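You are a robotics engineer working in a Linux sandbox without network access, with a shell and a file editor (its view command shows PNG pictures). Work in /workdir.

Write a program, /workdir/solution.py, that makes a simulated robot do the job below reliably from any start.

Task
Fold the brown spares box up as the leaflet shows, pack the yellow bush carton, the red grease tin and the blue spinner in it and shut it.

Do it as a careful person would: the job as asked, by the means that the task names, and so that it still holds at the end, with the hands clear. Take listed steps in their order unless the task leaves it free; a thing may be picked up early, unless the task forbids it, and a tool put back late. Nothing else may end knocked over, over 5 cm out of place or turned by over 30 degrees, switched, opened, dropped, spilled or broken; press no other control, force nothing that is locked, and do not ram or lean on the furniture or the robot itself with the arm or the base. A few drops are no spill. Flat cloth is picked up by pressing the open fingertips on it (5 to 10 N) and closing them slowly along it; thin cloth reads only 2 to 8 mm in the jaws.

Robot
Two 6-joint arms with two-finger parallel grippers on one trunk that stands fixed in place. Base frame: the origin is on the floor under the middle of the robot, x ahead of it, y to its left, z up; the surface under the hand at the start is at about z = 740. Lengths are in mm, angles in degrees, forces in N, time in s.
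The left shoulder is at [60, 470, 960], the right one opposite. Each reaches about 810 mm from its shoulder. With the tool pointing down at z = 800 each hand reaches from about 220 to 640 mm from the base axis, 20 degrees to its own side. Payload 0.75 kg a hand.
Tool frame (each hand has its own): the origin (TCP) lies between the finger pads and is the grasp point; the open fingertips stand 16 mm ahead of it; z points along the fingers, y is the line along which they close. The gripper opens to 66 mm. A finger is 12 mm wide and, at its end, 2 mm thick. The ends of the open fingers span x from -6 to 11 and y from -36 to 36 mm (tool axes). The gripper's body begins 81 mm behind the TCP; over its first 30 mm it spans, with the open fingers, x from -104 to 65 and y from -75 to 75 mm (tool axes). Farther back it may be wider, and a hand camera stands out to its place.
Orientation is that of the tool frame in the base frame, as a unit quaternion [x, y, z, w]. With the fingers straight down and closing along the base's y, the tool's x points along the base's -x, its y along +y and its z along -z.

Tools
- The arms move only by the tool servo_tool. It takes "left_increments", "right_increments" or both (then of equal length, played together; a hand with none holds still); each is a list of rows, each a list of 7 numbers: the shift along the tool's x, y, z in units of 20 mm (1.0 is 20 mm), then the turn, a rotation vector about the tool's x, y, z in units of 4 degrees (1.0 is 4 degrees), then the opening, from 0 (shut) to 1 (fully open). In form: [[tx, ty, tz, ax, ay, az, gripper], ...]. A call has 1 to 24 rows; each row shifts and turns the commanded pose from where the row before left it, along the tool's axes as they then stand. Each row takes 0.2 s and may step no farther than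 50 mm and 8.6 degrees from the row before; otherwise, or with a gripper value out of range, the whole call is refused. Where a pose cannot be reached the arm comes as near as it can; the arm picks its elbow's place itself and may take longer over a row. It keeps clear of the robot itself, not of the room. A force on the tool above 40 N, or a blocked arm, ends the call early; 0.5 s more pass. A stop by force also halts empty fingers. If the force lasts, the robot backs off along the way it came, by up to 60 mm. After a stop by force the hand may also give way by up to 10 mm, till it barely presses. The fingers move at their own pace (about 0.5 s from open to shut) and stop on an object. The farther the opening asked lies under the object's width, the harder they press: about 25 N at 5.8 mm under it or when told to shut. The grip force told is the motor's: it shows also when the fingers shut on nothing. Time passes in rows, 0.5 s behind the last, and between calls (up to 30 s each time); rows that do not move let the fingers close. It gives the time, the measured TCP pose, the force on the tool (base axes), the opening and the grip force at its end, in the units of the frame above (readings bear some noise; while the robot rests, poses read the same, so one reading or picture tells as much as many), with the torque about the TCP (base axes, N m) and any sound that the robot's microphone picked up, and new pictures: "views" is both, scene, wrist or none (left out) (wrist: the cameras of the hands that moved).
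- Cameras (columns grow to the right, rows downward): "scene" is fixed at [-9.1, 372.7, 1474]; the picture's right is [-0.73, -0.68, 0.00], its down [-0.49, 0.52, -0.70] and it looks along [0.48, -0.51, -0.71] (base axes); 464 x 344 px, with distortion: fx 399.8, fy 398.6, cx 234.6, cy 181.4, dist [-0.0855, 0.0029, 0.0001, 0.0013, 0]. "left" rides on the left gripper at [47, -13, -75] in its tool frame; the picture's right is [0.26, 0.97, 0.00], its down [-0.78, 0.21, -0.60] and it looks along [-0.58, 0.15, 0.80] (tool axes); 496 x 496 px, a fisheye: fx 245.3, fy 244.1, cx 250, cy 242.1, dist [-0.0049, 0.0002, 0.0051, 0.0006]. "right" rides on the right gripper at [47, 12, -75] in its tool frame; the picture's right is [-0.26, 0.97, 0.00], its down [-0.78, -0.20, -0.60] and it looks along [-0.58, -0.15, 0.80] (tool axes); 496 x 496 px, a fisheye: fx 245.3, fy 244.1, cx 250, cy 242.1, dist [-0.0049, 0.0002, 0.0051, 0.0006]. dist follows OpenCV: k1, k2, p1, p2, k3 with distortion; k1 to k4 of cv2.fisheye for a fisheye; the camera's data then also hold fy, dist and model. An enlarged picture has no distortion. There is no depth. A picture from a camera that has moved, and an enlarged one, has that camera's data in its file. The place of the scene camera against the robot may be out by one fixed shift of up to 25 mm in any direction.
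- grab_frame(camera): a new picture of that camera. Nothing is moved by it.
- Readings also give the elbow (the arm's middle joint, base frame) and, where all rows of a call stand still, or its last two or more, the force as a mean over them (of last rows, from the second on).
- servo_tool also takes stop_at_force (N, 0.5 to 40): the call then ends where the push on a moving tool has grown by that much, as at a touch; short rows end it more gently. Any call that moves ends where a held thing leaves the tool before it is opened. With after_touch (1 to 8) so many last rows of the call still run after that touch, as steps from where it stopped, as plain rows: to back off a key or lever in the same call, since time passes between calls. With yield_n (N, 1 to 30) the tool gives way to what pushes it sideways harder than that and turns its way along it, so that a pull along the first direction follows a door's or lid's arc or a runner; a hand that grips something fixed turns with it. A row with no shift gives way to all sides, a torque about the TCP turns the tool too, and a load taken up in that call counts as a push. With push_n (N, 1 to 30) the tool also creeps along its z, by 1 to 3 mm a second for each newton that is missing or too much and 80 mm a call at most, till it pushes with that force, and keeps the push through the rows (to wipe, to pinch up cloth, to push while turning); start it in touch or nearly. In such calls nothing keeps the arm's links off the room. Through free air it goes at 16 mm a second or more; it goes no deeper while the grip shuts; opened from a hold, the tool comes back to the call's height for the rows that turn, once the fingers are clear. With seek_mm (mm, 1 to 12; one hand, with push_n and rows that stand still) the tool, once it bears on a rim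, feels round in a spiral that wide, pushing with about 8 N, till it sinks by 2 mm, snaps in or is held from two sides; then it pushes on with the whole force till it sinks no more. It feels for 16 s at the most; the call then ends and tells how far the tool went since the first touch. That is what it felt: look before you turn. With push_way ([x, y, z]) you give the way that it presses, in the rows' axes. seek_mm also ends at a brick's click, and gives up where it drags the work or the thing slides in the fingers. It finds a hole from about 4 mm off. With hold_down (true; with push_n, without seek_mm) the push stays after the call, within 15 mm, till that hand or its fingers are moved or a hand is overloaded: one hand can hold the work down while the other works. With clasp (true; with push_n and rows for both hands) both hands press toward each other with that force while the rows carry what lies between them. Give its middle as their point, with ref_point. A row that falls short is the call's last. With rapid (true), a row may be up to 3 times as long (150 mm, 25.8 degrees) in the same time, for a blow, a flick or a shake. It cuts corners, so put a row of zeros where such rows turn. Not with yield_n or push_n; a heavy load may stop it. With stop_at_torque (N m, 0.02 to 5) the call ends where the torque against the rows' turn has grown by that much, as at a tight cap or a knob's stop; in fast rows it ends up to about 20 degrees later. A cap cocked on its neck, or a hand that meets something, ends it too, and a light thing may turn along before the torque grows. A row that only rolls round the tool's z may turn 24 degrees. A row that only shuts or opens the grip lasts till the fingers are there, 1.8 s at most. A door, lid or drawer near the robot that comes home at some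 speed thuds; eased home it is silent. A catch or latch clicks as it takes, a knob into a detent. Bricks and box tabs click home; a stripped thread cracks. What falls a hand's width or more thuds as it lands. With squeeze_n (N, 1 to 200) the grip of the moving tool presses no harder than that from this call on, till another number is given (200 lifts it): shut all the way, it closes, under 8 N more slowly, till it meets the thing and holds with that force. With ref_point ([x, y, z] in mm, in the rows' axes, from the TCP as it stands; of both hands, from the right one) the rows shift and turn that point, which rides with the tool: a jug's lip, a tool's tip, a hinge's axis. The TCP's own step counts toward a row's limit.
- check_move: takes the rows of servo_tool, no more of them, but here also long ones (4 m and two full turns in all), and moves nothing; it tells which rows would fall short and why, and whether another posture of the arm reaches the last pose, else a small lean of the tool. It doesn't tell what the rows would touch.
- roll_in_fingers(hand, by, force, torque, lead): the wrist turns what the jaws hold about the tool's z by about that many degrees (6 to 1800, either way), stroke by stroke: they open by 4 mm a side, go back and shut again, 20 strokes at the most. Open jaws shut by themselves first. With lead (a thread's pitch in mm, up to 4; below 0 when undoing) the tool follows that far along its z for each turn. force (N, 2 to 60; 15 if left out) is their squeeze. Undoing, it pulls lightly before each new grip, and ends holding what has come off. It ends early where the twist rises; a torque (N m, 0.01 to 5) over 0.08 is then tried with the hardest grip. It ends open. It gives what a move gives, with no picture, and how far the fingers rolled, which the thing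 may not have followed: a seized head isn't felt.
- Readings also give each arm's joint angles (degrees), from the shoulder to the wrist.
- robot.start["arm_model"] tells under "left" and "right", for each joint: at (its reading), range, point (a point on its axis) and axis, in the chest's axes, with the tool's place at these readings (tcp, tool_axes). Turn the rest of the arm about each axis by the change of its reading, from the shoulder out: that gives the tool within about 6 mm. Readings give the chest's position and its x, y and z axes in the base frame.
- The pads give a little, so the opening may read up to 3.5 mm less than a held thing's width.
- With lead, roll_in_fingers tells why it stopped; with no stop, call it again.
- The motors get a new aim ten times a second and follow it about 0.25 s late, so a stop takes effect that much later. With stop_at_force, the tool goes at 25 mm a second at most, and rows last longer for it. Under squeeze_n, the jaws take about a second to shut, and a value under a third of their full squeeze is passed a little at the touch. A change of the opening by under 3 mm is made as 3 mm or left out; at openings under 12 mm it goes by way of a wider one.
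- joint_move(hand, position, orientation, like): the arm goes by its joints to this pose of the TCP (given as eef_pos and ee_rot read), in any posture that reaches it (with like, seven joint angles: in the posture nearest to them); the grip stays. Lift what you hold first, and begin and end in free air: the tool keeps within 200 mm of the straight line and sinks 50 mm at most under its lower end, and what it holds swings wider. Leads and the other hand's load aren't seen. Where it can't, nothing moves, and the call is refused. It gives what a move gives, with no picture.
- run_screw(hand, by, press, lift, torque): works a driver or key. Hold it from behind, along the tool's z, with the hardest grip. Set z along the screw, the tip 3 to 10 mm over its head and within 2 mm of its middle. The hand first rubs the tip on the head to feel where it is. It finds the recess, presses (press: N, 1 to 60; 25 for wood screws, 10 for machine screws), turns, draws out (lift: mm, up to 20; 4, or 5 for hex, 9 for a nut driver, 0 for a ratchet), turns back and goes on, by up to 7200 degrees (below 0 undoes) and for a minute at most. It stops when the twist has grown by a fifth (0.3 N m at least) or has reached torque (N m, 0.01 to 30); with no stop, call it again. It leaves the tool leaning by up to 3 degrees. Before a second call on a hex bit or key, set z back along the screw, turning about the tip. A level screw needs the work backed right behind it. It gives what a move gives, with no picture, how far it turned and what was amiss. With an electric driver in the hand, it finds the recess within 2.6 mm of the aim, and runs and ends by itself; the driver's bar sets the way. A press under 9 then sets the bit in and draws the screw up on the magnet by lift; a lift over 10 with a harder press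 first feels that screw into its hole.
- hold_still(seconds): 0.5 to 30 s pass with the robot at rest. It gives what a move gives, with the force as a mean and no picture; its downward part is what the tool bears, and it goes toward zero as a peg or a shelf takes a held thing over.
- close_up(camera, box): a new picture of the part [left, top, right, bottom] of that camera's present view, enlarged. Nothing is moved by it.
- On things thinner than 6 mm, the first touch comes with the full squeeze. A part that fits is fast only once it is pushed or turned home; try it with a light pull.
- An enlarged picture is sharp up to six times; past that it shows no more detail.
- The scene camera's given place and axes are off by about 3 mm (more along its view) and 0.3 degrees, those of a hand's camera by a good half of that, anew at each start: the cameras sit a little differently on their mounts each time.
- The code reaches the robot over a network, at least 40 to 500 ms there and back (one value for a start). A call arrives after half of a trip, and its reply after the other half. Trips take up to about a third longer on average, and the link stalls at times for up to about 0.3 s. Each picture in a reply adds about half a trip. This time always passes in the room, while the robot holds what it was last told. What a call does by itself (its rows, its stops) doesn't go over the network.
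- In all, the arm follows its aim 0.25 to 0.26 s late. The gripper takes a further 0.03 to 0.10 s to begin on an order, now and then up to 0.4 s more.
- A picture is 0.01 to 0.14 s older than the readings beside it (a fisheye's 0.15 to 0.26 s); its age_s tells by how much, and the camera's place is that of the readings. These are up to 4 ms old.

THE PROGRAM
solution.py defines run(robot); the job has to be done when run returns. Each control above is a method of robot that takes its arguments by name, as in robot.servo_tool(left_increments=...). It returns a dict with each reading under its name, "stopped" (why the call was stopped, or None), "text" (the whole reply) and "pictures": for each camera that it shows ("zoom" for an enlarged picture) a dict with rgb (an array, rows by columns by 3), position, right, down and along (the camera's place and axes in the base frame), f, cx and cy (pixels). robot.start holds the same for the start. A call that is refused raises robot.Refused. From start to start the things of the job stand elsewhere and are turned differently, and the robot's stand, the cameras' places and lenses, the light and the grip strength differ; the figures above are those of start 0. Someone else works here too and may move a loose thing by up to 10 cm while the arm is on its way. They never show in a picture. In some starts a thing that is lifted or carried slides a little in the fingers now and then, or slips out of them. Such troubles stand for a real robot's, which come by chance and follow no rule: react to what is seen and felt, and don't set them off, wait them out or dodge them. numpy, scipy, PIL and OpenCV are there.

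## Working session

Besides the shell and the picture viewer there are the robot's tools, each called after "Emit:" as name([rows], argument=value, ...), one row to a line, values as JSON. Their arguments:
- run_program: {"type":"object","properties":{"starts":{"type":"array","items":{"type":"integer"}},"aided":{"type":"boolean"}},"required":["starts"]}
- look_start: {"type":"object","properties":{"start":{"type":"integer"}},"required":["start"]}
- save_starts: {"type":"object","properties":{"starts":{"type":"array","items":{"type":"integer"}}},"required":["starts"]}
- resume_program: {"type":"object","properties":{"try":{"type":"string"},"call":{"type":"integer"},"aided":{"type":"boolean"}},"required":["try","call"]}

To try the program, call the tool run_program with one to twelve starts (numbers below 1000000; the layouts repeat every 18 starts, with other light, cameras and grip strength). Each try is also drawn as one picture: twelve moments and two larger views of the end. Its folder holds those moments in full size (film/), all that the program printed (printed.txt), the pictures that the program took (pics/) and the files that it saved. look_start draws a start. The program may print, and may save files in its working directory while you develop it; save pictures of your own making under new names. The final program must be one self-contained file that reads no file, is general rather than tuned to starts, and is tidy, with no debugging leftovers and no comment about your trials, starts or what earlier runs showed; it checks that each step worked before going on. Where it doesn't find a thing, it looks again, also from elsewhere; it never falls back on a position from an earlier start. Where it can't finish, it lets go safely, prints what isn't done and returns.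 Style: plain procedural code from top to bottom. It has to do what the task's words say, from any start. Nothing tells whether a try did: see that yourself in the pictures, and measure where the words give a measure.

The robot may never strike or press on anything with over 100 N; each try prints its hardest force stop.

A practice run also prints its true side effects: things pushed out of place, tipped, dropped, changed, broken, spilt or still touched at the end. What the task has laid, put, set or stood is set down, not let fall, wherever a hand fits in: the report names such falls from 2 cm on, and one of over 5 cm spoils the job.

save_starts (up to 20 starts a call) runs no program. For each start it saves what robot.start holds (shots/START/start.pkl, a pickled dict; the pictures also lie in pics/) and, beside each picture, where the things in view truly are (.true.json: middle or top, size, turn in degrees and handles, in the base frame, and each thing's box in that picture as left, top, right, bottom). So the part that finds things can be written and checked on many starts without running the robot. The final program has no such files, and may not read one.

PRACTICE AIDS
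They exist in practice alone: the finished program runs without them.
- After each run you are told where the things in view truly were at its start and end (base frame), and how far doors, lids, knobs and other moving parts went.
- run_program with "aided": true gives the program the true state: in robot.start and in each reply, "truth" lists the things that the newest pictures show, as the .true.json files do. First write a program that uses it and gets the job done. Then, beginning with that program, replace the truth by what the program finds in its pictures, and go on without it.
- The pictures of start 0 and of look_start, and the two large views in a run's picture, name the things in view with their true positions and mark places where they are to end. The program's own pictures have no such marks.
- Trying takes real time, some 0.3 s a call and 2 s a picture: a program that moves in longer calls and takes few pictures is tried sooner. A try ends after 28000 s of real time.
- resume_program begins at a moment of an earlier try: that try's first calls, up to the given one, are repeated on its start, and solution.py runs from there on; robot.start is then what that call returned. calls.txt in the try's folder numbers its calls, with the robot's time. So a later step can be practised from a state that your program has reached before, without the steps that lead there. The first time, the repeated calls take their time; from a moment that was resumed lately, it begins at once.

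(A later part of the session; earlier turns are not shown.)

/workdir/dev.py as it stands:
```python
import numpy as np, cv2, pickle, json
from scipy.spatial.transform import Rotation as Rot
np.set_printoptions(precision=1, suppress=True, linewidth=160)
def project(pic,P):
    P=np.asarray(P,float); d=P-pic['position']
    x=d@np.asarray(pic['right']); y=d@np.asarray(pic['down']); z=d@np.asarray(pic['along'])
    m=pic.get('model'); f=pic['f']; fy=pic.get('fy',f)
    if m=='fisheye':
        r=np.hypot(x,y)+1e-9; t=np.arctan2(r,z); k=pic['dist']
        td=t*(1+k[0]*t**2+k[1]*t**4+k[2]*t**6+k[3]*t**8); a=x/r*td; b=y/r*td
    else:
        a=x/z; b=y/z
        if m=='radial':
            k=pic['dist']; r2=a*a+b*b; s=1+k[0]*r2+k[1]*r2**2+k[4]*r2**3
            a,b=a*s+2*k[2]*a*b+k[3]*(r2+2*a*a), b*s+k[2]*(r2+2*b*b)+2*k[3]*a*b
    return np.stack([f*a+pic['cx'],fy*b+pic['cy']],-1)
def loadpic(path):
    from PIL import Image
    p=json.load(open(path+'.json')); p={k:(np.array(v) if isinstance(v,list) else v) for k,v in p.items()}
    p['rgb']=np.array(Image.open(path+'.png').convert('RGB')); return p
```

```bash
cd /workdir; ls; wc -l *.py; cat lib.py; cat arm.py
```

```text
__pycache__
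arm.py
back.py
cal.py
dev.py
ears.py
fitb.py
fitk.py
fitk2.py
fold.py
fr.py
fr2.py
fr3.py
fr4.py
fr5.py
front.py
front2.py
kin.py
last.sh
lib.py
m0.png
m1.png
model.py
mont.py
mot.py
pics
pipe.py
rect.png
rect.py
reg.py
runs
shots
sides.py
solution.py
stage.py
start0
t1.py
t2.py
t3.py
t4.py
t5.py
tile.py
top.py
tr.py
v.png
   91 arm.py
  175 back.py
   53 cal.py
   20 dev.py
   13 ears.py
   24 fitb.py
   33 fitk.py
   21 fitk2.py
   32 fold.py
   19 fr.py
   18 fr2.py
   15 fr3.py
   11 fr4.py
   24 fr5.py
   54 front.py
   44 front2.py
   29 kin.py
   93 lib.py
   57 model.py
   11 mont.py
   95 mot.py
   18 pipe.py
   15 rect.py
   20 reg.py
   52 sides.py
    7 solution.py
   46 stage.py
   10 t1.py
   14 t2.py
   11 t3.py
   12 t4.py
   13 t5.py
   14 tile.py
   15 top.py
   11 tr.py
 1190 total
import numpy as np, cv2, pickle, json, os, re
from scipy.spatial.transform import Rotation as Rot
from dev import project
np.set_printoptions(precision=1, suppress=True, linewidth=200)
S={'cmd':{}, 'grip':{}, 'last':None, 'n':0}
G={}
def log(*a):
    with open('log.txt','a') as f: print(*a,file=f)
def unit(v): v=np.asarray(v,float); return v/np.linalg.norm(v)
def rot(axis,deg): return Rot.from_rotvec(unit(axis)*np.radians(deg)).as_matrix()
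X,Y,Z=np.eye(3)
DOWN=np.diag([-1.,1,-1])
def tool(z,y):
    z=unit(z); y=unit(y-z*np.dot(y,z)); return np.column_stack([np.cross(y,z),y,z])
def pose(h,r=None):
    r=r or S['last']; return np.array(r[h+'_eef_pos'],float),Rot.from_quat(r[h+'_ee_rot']).as_matrix()
def force(h): return np.array(S['last'].get(h+'_mean force',S['last'][h+'_ft_force']))
def call(name,**k):
    r=getattr(G['robot'],name)(**k); S['n']+=1
    if 'left_eef_pos' in r: S['last']={a:b for a,b in r.items() if a not in('pictures','truth')}
    G['r']=r
    if r.get('truth'): S['truth']={t['name'].replace('brown spares box ','').replace('brown spares ',''):t for t in r['truth']}; S.setdefault('seen',{}).update(S['truth'])
    return r
def mark(tag=''):
    pickle.dump(S,open(f'state_{S["n"]}.pkl','wb')); log('== mark',S['n'],tag)
def begin(robot,resume=None):
    G['robot']=robot
    if resume:
        S.update(pickle.load(open(f'/workdir/runs/{resume[0]}/state_{resume[1]}.pkl','rb'))); S.setdefault('seen',dict(S['truth']))
    else:
        S['last']={a:b for a,b in robot.start.items() if a not in('pictures','truth')}
        for h in('left','right'): S['cmd'][h]=pose(h); S['grip'][h]=1.
        if robot.start.get('truth'): S['truth']={t['name'].replace('brown spares box ','').replace('brown spares ',''):t for t in robot.start['truth']}
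def interp(a,b,t):
    return a[0]+(b[0]-a[0])*t, a[1]@Rot.from_rotvec(Rot.from_matrix(a[1].T@b[1]).as_rotvec()*t).as_matrix()
def play(paths,step=40,turn=8,**opt):
    """paths: {hand:[(p,R,grip),...]} of equal length, in commanded coordinates"""
    hands=list(paths); cur={h:(*S['cmd'][h],S['grip'][h]) for h in hands}; rows={h:[] for h in hands}; ps={h:[] for h in hands}; src=[]
    for k in range(len(paths[hands[0]])):
        n=1
        for h in hands:
            a,b=cur[h],paths[h][k]
            n=max(n,int(np.ceil(np.linalg.norm(b[0]-a[0])/step-1e-6)),int(np.ceil(np.degrees(Rot.from_matrix(a[1].T@b[1]).magnitude())/turn-1e-6)))
        src+=[k]*n
        for h in hands:
            a,b=cur[h],paths[h][k]; prev=a; g=a[2] if len(b)<3 or b[2] is None else b[2]
            for i in range(1,n+1):
                p,R=interp(a,b,i/n)
                rows[h].append([float(x) for x in np.r_[prev[1].T@(p-prev[0])/20,np.degrees(Rot.from_matrix(prev[1].T@R).as_rotvec())/4,np.clip(a[2]+(g-a[2])*i/n,0,1)]])
                prev=(p,R); ps[h].append((p,R))
            cur[h]=(b[0],b[1],g)
    N=len(rows[hands[0]]); views=opt.pop('views',None)
    for i in range(0,N,24):
        o=dict(opt)
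        if views and i+24>=N: o['views']=views
        r=call('servo_tool',**{h+'_increments':rows[h][i:i+24] for h in hands},**o)
        for h in hands:
            j=min(i+24,N)-1; S['cmd'][h]=ps[h][j]; S['grip'][h]=rows[h][j][6]
        with open('trace.pkl','ab') as f: pickle.dump((S['n'],{h:ps[h][i:i+24] for h in hands},dict(S['cmd']),S['last']),f)
        t=r['text'].split('\n'); ex=[l for l in t if not l.startswith(('left_','right_','time','chest','left joints','right joints','stops so far'))]
        if ex: log('   >>',S['n'],' | '.join(ex)[:400])
        if G.get('strict',1) and (r['stopped'] and 'left the tool' not in r['text'] and 'stop_at_force' not in o or 'out of reach' in r['text']): raise RuntimeError('fault')
        if r['stopped']:
            for h in('left','right'): S['cmd'][h]=G['halted'](h)
            m=re.search(r'stopped in row (\d+)',r['text']); j=min(i+int(m[1])-1,N-1) if m else min(i+24,N)-1; r['at']=src[j]
            for h in hands: S['grip'][h]=rows[h][j][6]
            for h in('left','right'):
                if h not in hands and np.any(S.get('load',{}).get(h,0)) and not G.get('busy'): G['busy']=1; G['restore'](h); G['busy']=0
            return r
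    return r
def go(h,p,R=None,g=None,**opt):
    return play({h:[(np.array(p,float),S['cmd'][h][1] if R is None else R,g)]},**opt)
def show(h,tag=''):
    p,R=pose(h); c=S['cmd'][h]
    log(S['n'],tag,h,'p',p,'cmd-p',c[0]-p,'drot',np.degrees(Rot.from_matrix(c[1]@R.T).as_rotvec()),'F',force(h),'gap',S['last'][h+'_finger_gap'],S['last'][h+'_gripper_force'])
def grab(c):
    r=call('grab_frame',camera=c); return r['pictures'][c]
def zoom(P,half=60,cam='scene'):
    if 'scene' not in S: S['scene']={k:v for k,v in grab('scene').items() if k!='rgb'}
    p=project(S['scene'],P); p=np.clip(p,[half,half*.75],[464-half,344-half*.75])
    return call('close_up',camera='scene',box=[int(p[0]-half),int(p[1]-half*.75),int(p[0]+half),int(p[1]+half*.75)])['pictures']['zoom']
def angles():
    T=S.get('truth',{}); b=T.get('box')
    return (f"box {b['centre']} yaw {b['yaw']} tilt {b['tilt']} " if b else '')+' '.join(f"{k.replace('right','N').replace('left','F').replace(' ','_')}={t['now']:.0f}" for k,t in T.items() if 'now' in t)

def wz(h,box=(130,110,370,290)): return call('close_up',camera=h,box=list(box))['pictures']['zoom']

def guarded(f):
    def run(robot):
        try: f(robot)
        except Exception as e:
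            import traceback; t=traceback.extract_tb(e.__traceback__); log('EXC',repr(e),[f'{x.name}:{x.lineno}' for x in t][1:])
    return run
from lib import *
import cal, model
SHOULDER={'left':np.array([60,470,960.]),'right':np.array([60,-470,960.])}
TIP=np.array([3.5,0,16.])
def chain(h,p,R):
    """joint points and axes for a TCP pose, wrist pitched down"""
    s=SHOULDER[h]; z=R[:,2]; w=p-200*z; d=w-s; rad=unit([d[0],d[1],0]); side=np.cross(Z,rad)
    L=min(np.linalg.norm(d),605.); a=np.arccos((306**2+L*L-300**2)/(2*306*L)); e=s+306*(rot(side,-np.degrees(a))@unit(d))
    f=unit(w-e); b=unit(np.cross(f,z))
    return np.array([s,s,e,w,w,w]),np.array([Z,side,side,f,b,z])
def basis(h,p,R):
    pts,axs=chain(h,p,R)
    return np.vstack([np.cross(axs,p-pts).T*np.pi/180,axs.T])
def true_of(h,p,R):
    c=S.get('cal',{}).get(h)
    if c is None: return p,R
    x=basis(h,p,R)@c[:6]; return p+x[:3]+c[12:15]+R@S.get('mountk',0*c[6:9]).__mul__(c[6:9]),Rot.from_rotvec(np.radians(x[3:])).as_matrix()@R
def read_of(h,p,R):
    a,B=p,R
    for i in range(4):
        q,Q=true_of(h,a,B); a=a+p-q; B=R@Q.T@B
    return a,B
def tip(h):
    p,R=true_of(h,*pose(h)); return p+R@TIP,R
def cmdtip(h):
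    p,R=true_of(h,*S['cmd'][h]); return p+R@TIP,R
def conv(h,w):
    p,R=read_of(h,np.asarray(w[0],float)-w[1]@TIP,w[1]); return (p,R,w[2] if len(w)>2 else None)
def path(h,ws,**o): return play({h:[conv(h,w) for w in ws]},**o)
def both(wl,wr,**o): return play({'left':[conv('left',w) for w in wl],'right':[conv('right',w) for w in wr]},**o)
def mv(h,p,R=None,g=None,**o): return path(h,[(p,cmdtip(h)[1] if R is None else R,g)],**o)
def rel(h,d,g=None,**o): c=cmdtip(h); return mv(h,c[0]+d,c[1],g,**o)
def settle(h,p,R=None,g=None,tol=1.,n=5,**o):
    R=cmdtip(h)[1] if R is None else R
    mv(h,p,R,g,**o)
    for i in range(n):
        e=p-tip(h)[0]
        if np.linalg.norm(e)<tol: break
        rel(h,e*.9)
def joints(h,p,R):
    pts,axs=chain(h,p,R); s,e,w=pts[0],pts[2],pts[3]; side,f,b,z=axs[2:]
    sg=lambda a,c,n: np.degrees(np.arctan2(np.cross(a,c)@n,a@c))
    return np.array([np.linalg.norm(w-s),sg(side,b,f),sg(f,z,b),sg(b,R[:,1],z)])
def calibrate():
    Rb,tb=cal.boxpose(S['truth']); S['box']=(Rb,tb); S['cal']={}; got={}
    go('left',[230,330,1000],DOWN)
    for h,sg in(('right',1),('left',-1)):
        A=[];b=[]; d=None
        for off,tilt,ax,spin in [((-30,-20,170),0,X,0),((0,0,120),30,X,90),((0,0,110),50,X,0),((-40,0,130),30,-Y,45),((-30,-50,110),25,Y,45)]:
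            R=rot(ax*([sg,1,1]),tilt)@rot(Z,spin*sg)@DOWN
            if h=='left': R=rot(X,-15)@R
            p=tb+np.array(off)*[1,sg,1]+([0,70,0] if h=='left' else 0)
            play({h:[(p,R,1),(p,R,1),(p,R,1)]}); pic=grab(h); p,R=pose(h)
            M=np.hstack([basis(h,p,R),np.block([[R,0*R],[0*R,R*.15]]),np.eye(6)[:,:3]*.5]); x0=np.zeros(6) if d is None else M@d
            rg=np.random.default_rng(0); x,a,n,m=max((cal.fit(pic,p,Rb,tb,x0=x0+rg.normal(size=6)*[3,3,3,2.5,2.5,3]*(k>0)) for k in range(6)),key=lambda r:r[1]); W=np.array([1,1,1,3,3,3])
            if a<.85*n: log('bad fit',a,n); continue
            A.append(M*W[:,None]); b.append(x*W)
            AA=np.vstack(A); bb=np.concatenate(b); d=np.linalg.solve(AA.T@AA+np.eye(15)*.05,AA.T@bb); e=AA@d-bb
        d[12:]*=.5
        got[h]=d; log(h,d,'rms',np.sqrt((e**2).mean()))
        go(h,[330,-250,980] if sg>0 else [200,300,1000],DOWN)
    S['cal']=got
def W(u,v,z=0): return S['box'][1]+S['box'][0]@np.array([u,v,z],float)
def B(p): return S['box'][0].T@(p-S['box'][1])
def WR(R): return S['box'][0]@R
def st(h,tag=''):
    p,R=tip(h); c=cmdtip(h)[0]
    log(S['n'],tag,h[0],'tip',B(p),'cmd-',S['box'][0].T@(c-p),'F',force(h).round(),'gap',S['last'][h+'_finger_gap'],S['last'][h+'_gripper_force'],'|',brief())
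SHORT={'right side':'sN','left side':'sF','right front ear':'eNF','left front ear':'eFF','right back ear':'eNB','left back ear':'eFB','front wall':'fw','wall top':'top','inner wall':'in','back wall':'bk','lid':'lid','right lid wing':'wN','left lid wing':'wF','lid flap':'tk'}
def brief():
    T=S.get('truth',{}); b=T.get('box'); s=''
    if b: s=f"box{B(np.array(b['centre'])+[0,0,.5]).round()} y{(b['yaw']%360)-180:.0f} t{b['tilt']} "
    return s+' '.join(f"{SHORT.get(k,k)}={t['now']:.0f}" for k,t in sorted(T.items()) if 'now' in t and abs(t['now'])>=1)

def arc(h,piv,ax,degs,g=None,**o):
    c=cmdtip(h); off=c[0]-tip(h)[0]; t=tip(h)[0]
    return path(h,[(piv+rot(ax,a)@(t-piv)+off,rot(ax,a)@c[1],g) for a in degs],**o)
def wait(h,s,tag=''):
    call('hold_still',seconds=s); st(h,f'wait{s}'+tag)
def now(n): return S['seen'][{v:k for k,v in SHORT.items()}[n]]['now']
def boxtruth():
    T=S['truth']; b=T['box']; yaw=None
    try:
        A=[];Bv=[]
        for k,uv in(('right side',(-81.5,0)),('left side',(81.5,0)),('front wall',(0,86.5)),('back wall',(0,-86.5))):
            if k in T: A.append(complex(*uv)); Bv.append(complex(*T[k]['pivot'][:2]))
        A.append(0); Bv.append(complex(*b['centre'][:2])); A=np.array(A); Bv=np.array(Bv)
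        ys=[np.angle(complex(*T[k]['axis'][:2])/z) for k,z in(('right side',1j),('left side',-1j),('front wall',1),('back wall',-1)) if k in T]
        z=np.exp(1j*np.mean(ys+[np.radians(b['yaw']%360-180)])); t=(Bv-z*A).mean()
        S['box']=(rot(Z,np.degrees(np.angle(z))),np.array([t.real,t.imag,749.5]))
    except Exception as e: log('boxtruth',e)
```

```bash
cd /workdir; cat mot.py; cat model.py
```

```text
from arm import *
BAND=np.array([.1,.55,.42,.25,.25,.25])
STIFF=np.array([75,280,215,78,37,10.4])
def six(F): return np.r_[F,0,0,0][:6]
def at(r,F): return np.r_[F,np.cross(r,F)]
def diff(a,b): return np.r_[a[0]-b[0],np.degrees(Rot.from_matrix(a[1]@b[1].T).as_rotvec())]
def shifted(a,x): return a[0]+x[:3],Rot.from_rotvec(np.radians(x[3:])).as_matrix()@a[1]
def tojoints(h,a,x):
    J=basis(h,*a); Wt=np.array([1,1,1,4,4,4])[:,None]; J=J*Wt
    return np.linalg.solve(J.T@J+np.eye(6)*.05,J.T@(x*Wt[:,0]))
def loadlead(h,a,F):
    pts,axs=chain(h,*a); t=a[0]+a[1]@TIP
    return np.degrees((np.cross(axs,(t-pts)/1000)@F[:3]+axs@six(F)[3:]/1000)/STIFF)
def friction(h,a):
    pts,axs=chain(h,*a); m=np.array([pts[0]+pts[2],pts[2]+pts[3],pts[3]+a[0]])/2000*[[1],[1],[1]]; w=np.array([1,1,1.2])
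    g1=w@(np.cross(m-pts[1]/1000,Z)@axs[1]); g2=w[1:]@(np.cross(m[1:]-pts[2]/1000,Z)@axs[2])
    return np.array([.12,.16+.67*abs(g1),.2+.52*abs(g2),.18,.22,.19]),np.array([0,1.08*g1-.13,.58*g2,0,0,0])
def move(step=30,turn=6.5,rest=1,**kw):
    """left=/right= lists of (tip, R, gap mm); load {hand: force that the tip is to exert}"""
    paths={h:kw.pop(h) for h in('left','right') if h in kw}; S.setdefault('load',{'left':np.zeros(3),'right':np.zeros(3)})
    cur={h:(*tip(h),S['grip'][h]*66,six(S['load'][h])) for h in paths}; dense={h:[] for h in paths}
    for k in range(max(len(p) for p in paths.values())):
        goal={}
        for h in paths:
            w=list(paths[h][min(k,len(paths[h])-1)])+[None]*3; goal[h]=tuple(cur[h][i] if w[i] is None else six(w[i]) if i==3 else w[i] for i in range(4))
        n=max(1,*[int(np.ceil(max(np.linalg.norm(diff(goal[h],cur[h])[:3])/step,np.linalg.norm(diff(goal[h],cur[h])[3:])/turn)-1e-6)) for h in paths])
        for h in paths:
            dense[h]+=[(*interp(cur[h],goal[h],i/n),cur[h][2]+(goal[h][2]-cur[h][2])*i/n,cur[h][3]+(goal[h][3]-cur[h][3])*i/n) for i in range(1,n+1)]; cur[h]=goal[h]
    clearance(dense); S.setdefault('goal',{}).update(cur)
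    for k in range(6):
        r=follow(dense,rest,kw)
        if not r['stopped'] or 'left the tool' not in r['text']: return r
        dense={h:d[min(r['at'],len(d)-1):] for h,d in dense.items()}
    return r
G['halted']=lambda h:shifted(pose(h),basis(h,*pose(h))@friction(h,pose(h))[1]*.9)
G['restore']=lambda h:move(**{h:[(None,)]})
def follow(dense,rest,kw):
    out={}
    for h in dense:
        prev=pose(h); F0=S['load'][h]; S['load'][h]=dense[h][-1][3]
        BAND,sag=friction(h,prev); lead=np.clip(tojoints(h,prev,diff(S['cmd'][h],prev))-loadlead(h,prev,F0)-sag,-BAND-.7,BAND+.7); out[h]=[]
        for t,R,g,F in dense[h]:
            a=read_of(h,t-R@TIP,R); dq=tojoints(h,a,diff(a,prev)); prev=a; BAND,sag=friction(h,a); BAND=BAND*np.interp(-F[2],[6,12],[1,0])
            lead=np.where(dq>0,np.maximum(lead,np.minimum(lead+8*dq,BAND)),np.minimum(lead,np.maximum(lead+8*dq,-BAND)))
            lead+=(np.clip(lead,-BAND,BAND)-lead)*(np.minimum(abs(dq),1) if F[2]>-6 else 1)
            out[h].append((*shifted(a,basis(h,*a)@(lead+sag+loadlead(h,a,F))),min(max(g/66,0),1)))
        out[h]+=[out[h][-1]]*rest
    return play(out,step=49,turn=8.5,**kw)
def unwind(h,a,b):
    """the pose half way from a to b that keeps the wrist roll within its range"""
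    ja,jb=[joints(h,p-R@TIP,R)[3] for p,R in(a,b)]
    p,R=interp((a[0],a[1]@rot(Z,-ja)),(b[0],b[1]@rot(Z,-jb)),.5)
    return p,R@rot(Z,(ja+jb)/2)
def to(h,p=None,R=None,g=None,F=None,**o):
    ws=[(p,R,g,None if F is None else np.array(F,float))]; a=tip(h)
    if R is not None and np.linalg.norm(diff(a,(a[0],R))[3:])>70: ws.insert(0,unwind(h,a,(a[0] if p is None else p,R)))
    return move(**{h:ws},**o)
def along(h,ws,**o): return move(**{h:ws},**o)
def fine(h,p,R=None,g=None,tol=.8,n=3,**o):
    to(h,p,R,g,**o); R=S['goal'][h][1]
    for i in range(n):
        if np.linalg.norm(p-tip(h)[0])<tol and np.linalg.norm(diff(tip(h),(p,R))[3:])<tol*.5: break
        to(h,p,R)
def grip(h,g,sq=None,rows=1,**o):
    if sq: o['squeeze_n']=sq
    return play({h:[(*S['cmd'][h],g/66)]*rows},**o)
def gap(h): return S['last'][h+'_finger_gap']
def sg(h,tag=''):
    p,R=tip(h); g=S['goal'][h]; e=diff((p,R),g)
    log(S['n'],tag,h[0],B(p),'err',S['box'][0].T@e[:3],e[3:],'F',force(h).round(),'g',gap(h),S['last'][h+'_gripper_force'],'|',brief())

def home():
    for h,p in(('left',[330,250,1000]),('right',[330,-250,1000])):
        call('joint_move',hand=h,position=p,orientation=[0,1,0,0]); S['cmd'][h]=(np.array(p,float),DOWN)
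def look(P=(0,0,0),half=70): return zoom(W(*P),half)
def turn(h,piv,ax,deg,g=None,per=6,**o):
    p,R=tip(h); n=int(np.ceil(abs(deg)/per))
    return along(h,[(piv+rot(ax,a)@(p-piv),rot(ax,a)@R,None) for a in np.linspace(0,deg,n+1)[1:]],**o)

def hold(h,u,v,R,F=18,z=1.5):
    c=W(u,v,z+abs(R[2,0])*5); to(h,c+Z*70,R,0); fine(h,c+Z*6,R,tol=1.5); to(h,c,R,step=3,F=-5*Z); to(h,F=-F*Z,rest=2); sg(h,'hold')
def _grid(x,y,z,s=12): return np.array(np.meshgrid(*[np.linspace(a,b,int((b-a)/s)+2) for a,b in(x,y,z)])).reshape(3,-1).T
BODY=np.vstack([_grid((-30,30),(-75,75),(-125,-81)),_grid((-112,0),(-25,25),(-150,-84)),_grid((30,65),(-35,35),(-130,-70)),_grid((-35,35),(-35,35),(-230,-125))])
def cloud(t,R,g):
    f=[[x*np.interp(b,[0,62,97],[5,31,31])+3.5*(b<10),s*(g/2+y),16-b] for b in range(0,97,6) for x in(-1,0,1) for s in(-1,1) for y in(b*.087,min(2+b*.45,26))]
    return t-R@TIP+np.vstack([f,BODY])@R.T
def clearance(dense):
    from scipy.spatial import cKDTree
    n=len(next(iter(dense.values()))); m=1e9; lo=1e9; plat=1e9
    for i in range(n):
        c={h:cloud(*(dense[h][i][:3] if h in dense else(*tip(h),gap(h)))) for h in('left','right')}
        m=min(m,cKDTree(c['left']).query(c['right'])[0].min())
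        for h in dense:
            b=c[h][-len(BODY):]; lo=min(lo,b[:,2].min()-748); plat=min(plat,np.r_[999,b[b[:,2]<840,0]].min())
    if (m<15 or lo<12 or plat<195) and not G.get('quiet'): log(f'   !! hands {m:.0f} low {lo:.0f} platform-x {plat:.0f}')
import numpy as np, cv2
from scipy.spatial.transform import Rotation as Rot
from dev import project
ZB=749.5; HT=1.5
def mirror(poly): return [(-u,v) for u,v in poly][::-1]
SIDE=[(81.5,-83.5),(132.3,-83.5),(132.3,83.5),(81.5,83.5)]
EARF=[(85,83.5),(130.8,83.5),(130.8,123),(120.8,143),(85,143)]
EARB=[(u,-v) for u,v in EARF][::-1]
WING=[(77.5,-294.5),(120,-278),(120,-192),(112,-175),(103,-161),(95,-151.5),(86,-146),(77.5,-144.5)]
# name: parent, hinge point, hinge axis, outline (counter-clockwise, flat blank)
PANELS={
 'base':(None,None,None,[(-81.5,-86.5),(81.5,-86.5),(81.5,86.5),(-81.5,86.5)]),
 'sideF':('base',(81.5,0),(0,-1),SIDE),'sideN':('base',(-81.5,0),(0,1),mirror(SIDE)),
 'earFF':('sideF',(0,83.5),(1,0),EARF),'earNF':('sideN',(0,83.5),(1,0),mirror(EARF)),
 'earFB':('sideF',(0,-83.5),(-1,0),EARB),'earNB':('sideN',(0,-83.5),(-1,0),mirror(EARB)),
 'front':('base',(0,86.5),(1,0),[(-81.5,86.5),(81.5,86.5),(83,93),(83,137.8),(-83,137.8),(-83,93)]),
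 'top':('front',(0,137.8),(1,0),[(-79,137.8),(79,137.8),(79,144.6),(-79,144.6)]),
 'inner':('top',(0,144.6),(1,0),[(-79,144.6),(79,144.6),(76,193.8),(62,193.8),(60,196.8),(30,196.8),(28,193.8),(-28,193.8),(-30,196.8),(-60,196.8),(-62,193.8),(-76,193.8)]),
 'back':('base',(0,-86.5),(-1,0),[(-81.5,-138),(81.5,-138),(81.5,-86.5),(-81.5,-86.5)]),
 'lid':('back',(0,-138),(-1,0),[(-77.5,-301),(77.5,-301),(77.5,-138),(-77.5,-138)]),
 'wingF':('lid',(77.5,0),(0,-1),WING),'wingN':('lid',(-77.5,0),(0,1),mirror(WING)),
 'tuck':('lid',(0,-301),(-1,0),[(-61,-343),(61,-343),(72,-301),(-72,-301)])}
SLOTS=[[(26.5,77.5),(26.5,82.3),(63,82.3),(63,77.5)]]; SLOTS.append(mirror(SLOTS[0]))
def frames(ang):
    F={}
    for n,(par,pt,ax,_) in PANELS.items():
        if par is None: F[n]=(np.eye(3),np.zeros(3)); continue
        r=Rot.from_rotvec(np.array([*ax,0.])*np.radians(ang.get(n,0))).as_matrix(); p=np.array([*pt,0.])
        R,t=F[par]; F[n]=(R@r,R@(p-r@p)+t)
    return F
def inside(poly,P):
    poly=np.array(poly,float); a=poly; b=np.roll(poly,-1,0); x=P[:,:1]; y=P[:,1:2]
    c=((a[:,1]>y)!=(b[:,1]>y))&(x<(b[:,0]-a[:,0])*(y-a[:,1])/(b[:,1]-a[:,1]+1e-12)+a[:,0])
    return c.sum(1)%2==1
def samples(step=5):
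    out=[]
    for n,(_,_,_,poly) in PANELS.items():
        for pl in [poly]+(SLOTS if n=='base' else []):
            pl=np.array(pl,float)
            for a,b in zip(pl,np.roll(pl,-1,0)):
                L=np.linalg.norm(b-a); k=int(L/step)
                if L<4: continue
                k=max(k,1); t=(b-a)/L
                for i in range(k):
                    p=a+(b-a)*(i+.5)/k; q=(p+np.array([t[1],-t[0]])*.7)[None]
                    crease=pl.shape[0]==len(poly) and np.allclose(pl,poly) and any(inside(P[3],q)[0] for m,P in PANELS.items() if m!=n)
                    out.append((n,p,t,crease))
    return out
SM=samples()
if __name__=='__main__':
    from PIL import Image
    im=np.array(Image.open('rect.png')); 
    for n,p,t,cr in SM:
        x=(p[0]/1.005+ (899-502)/3+17.3-150+150)*3; 
        x=(p[0]/1.005)*3+(899-502); y=646.5-p[1]/1.005*3
        cv2.circle(im,(int(x),int(y)),2,(0,0,255) if cr else (255,0,0),-1)
    Image.fromarray(np.rot90(im)).save('v.png')
```

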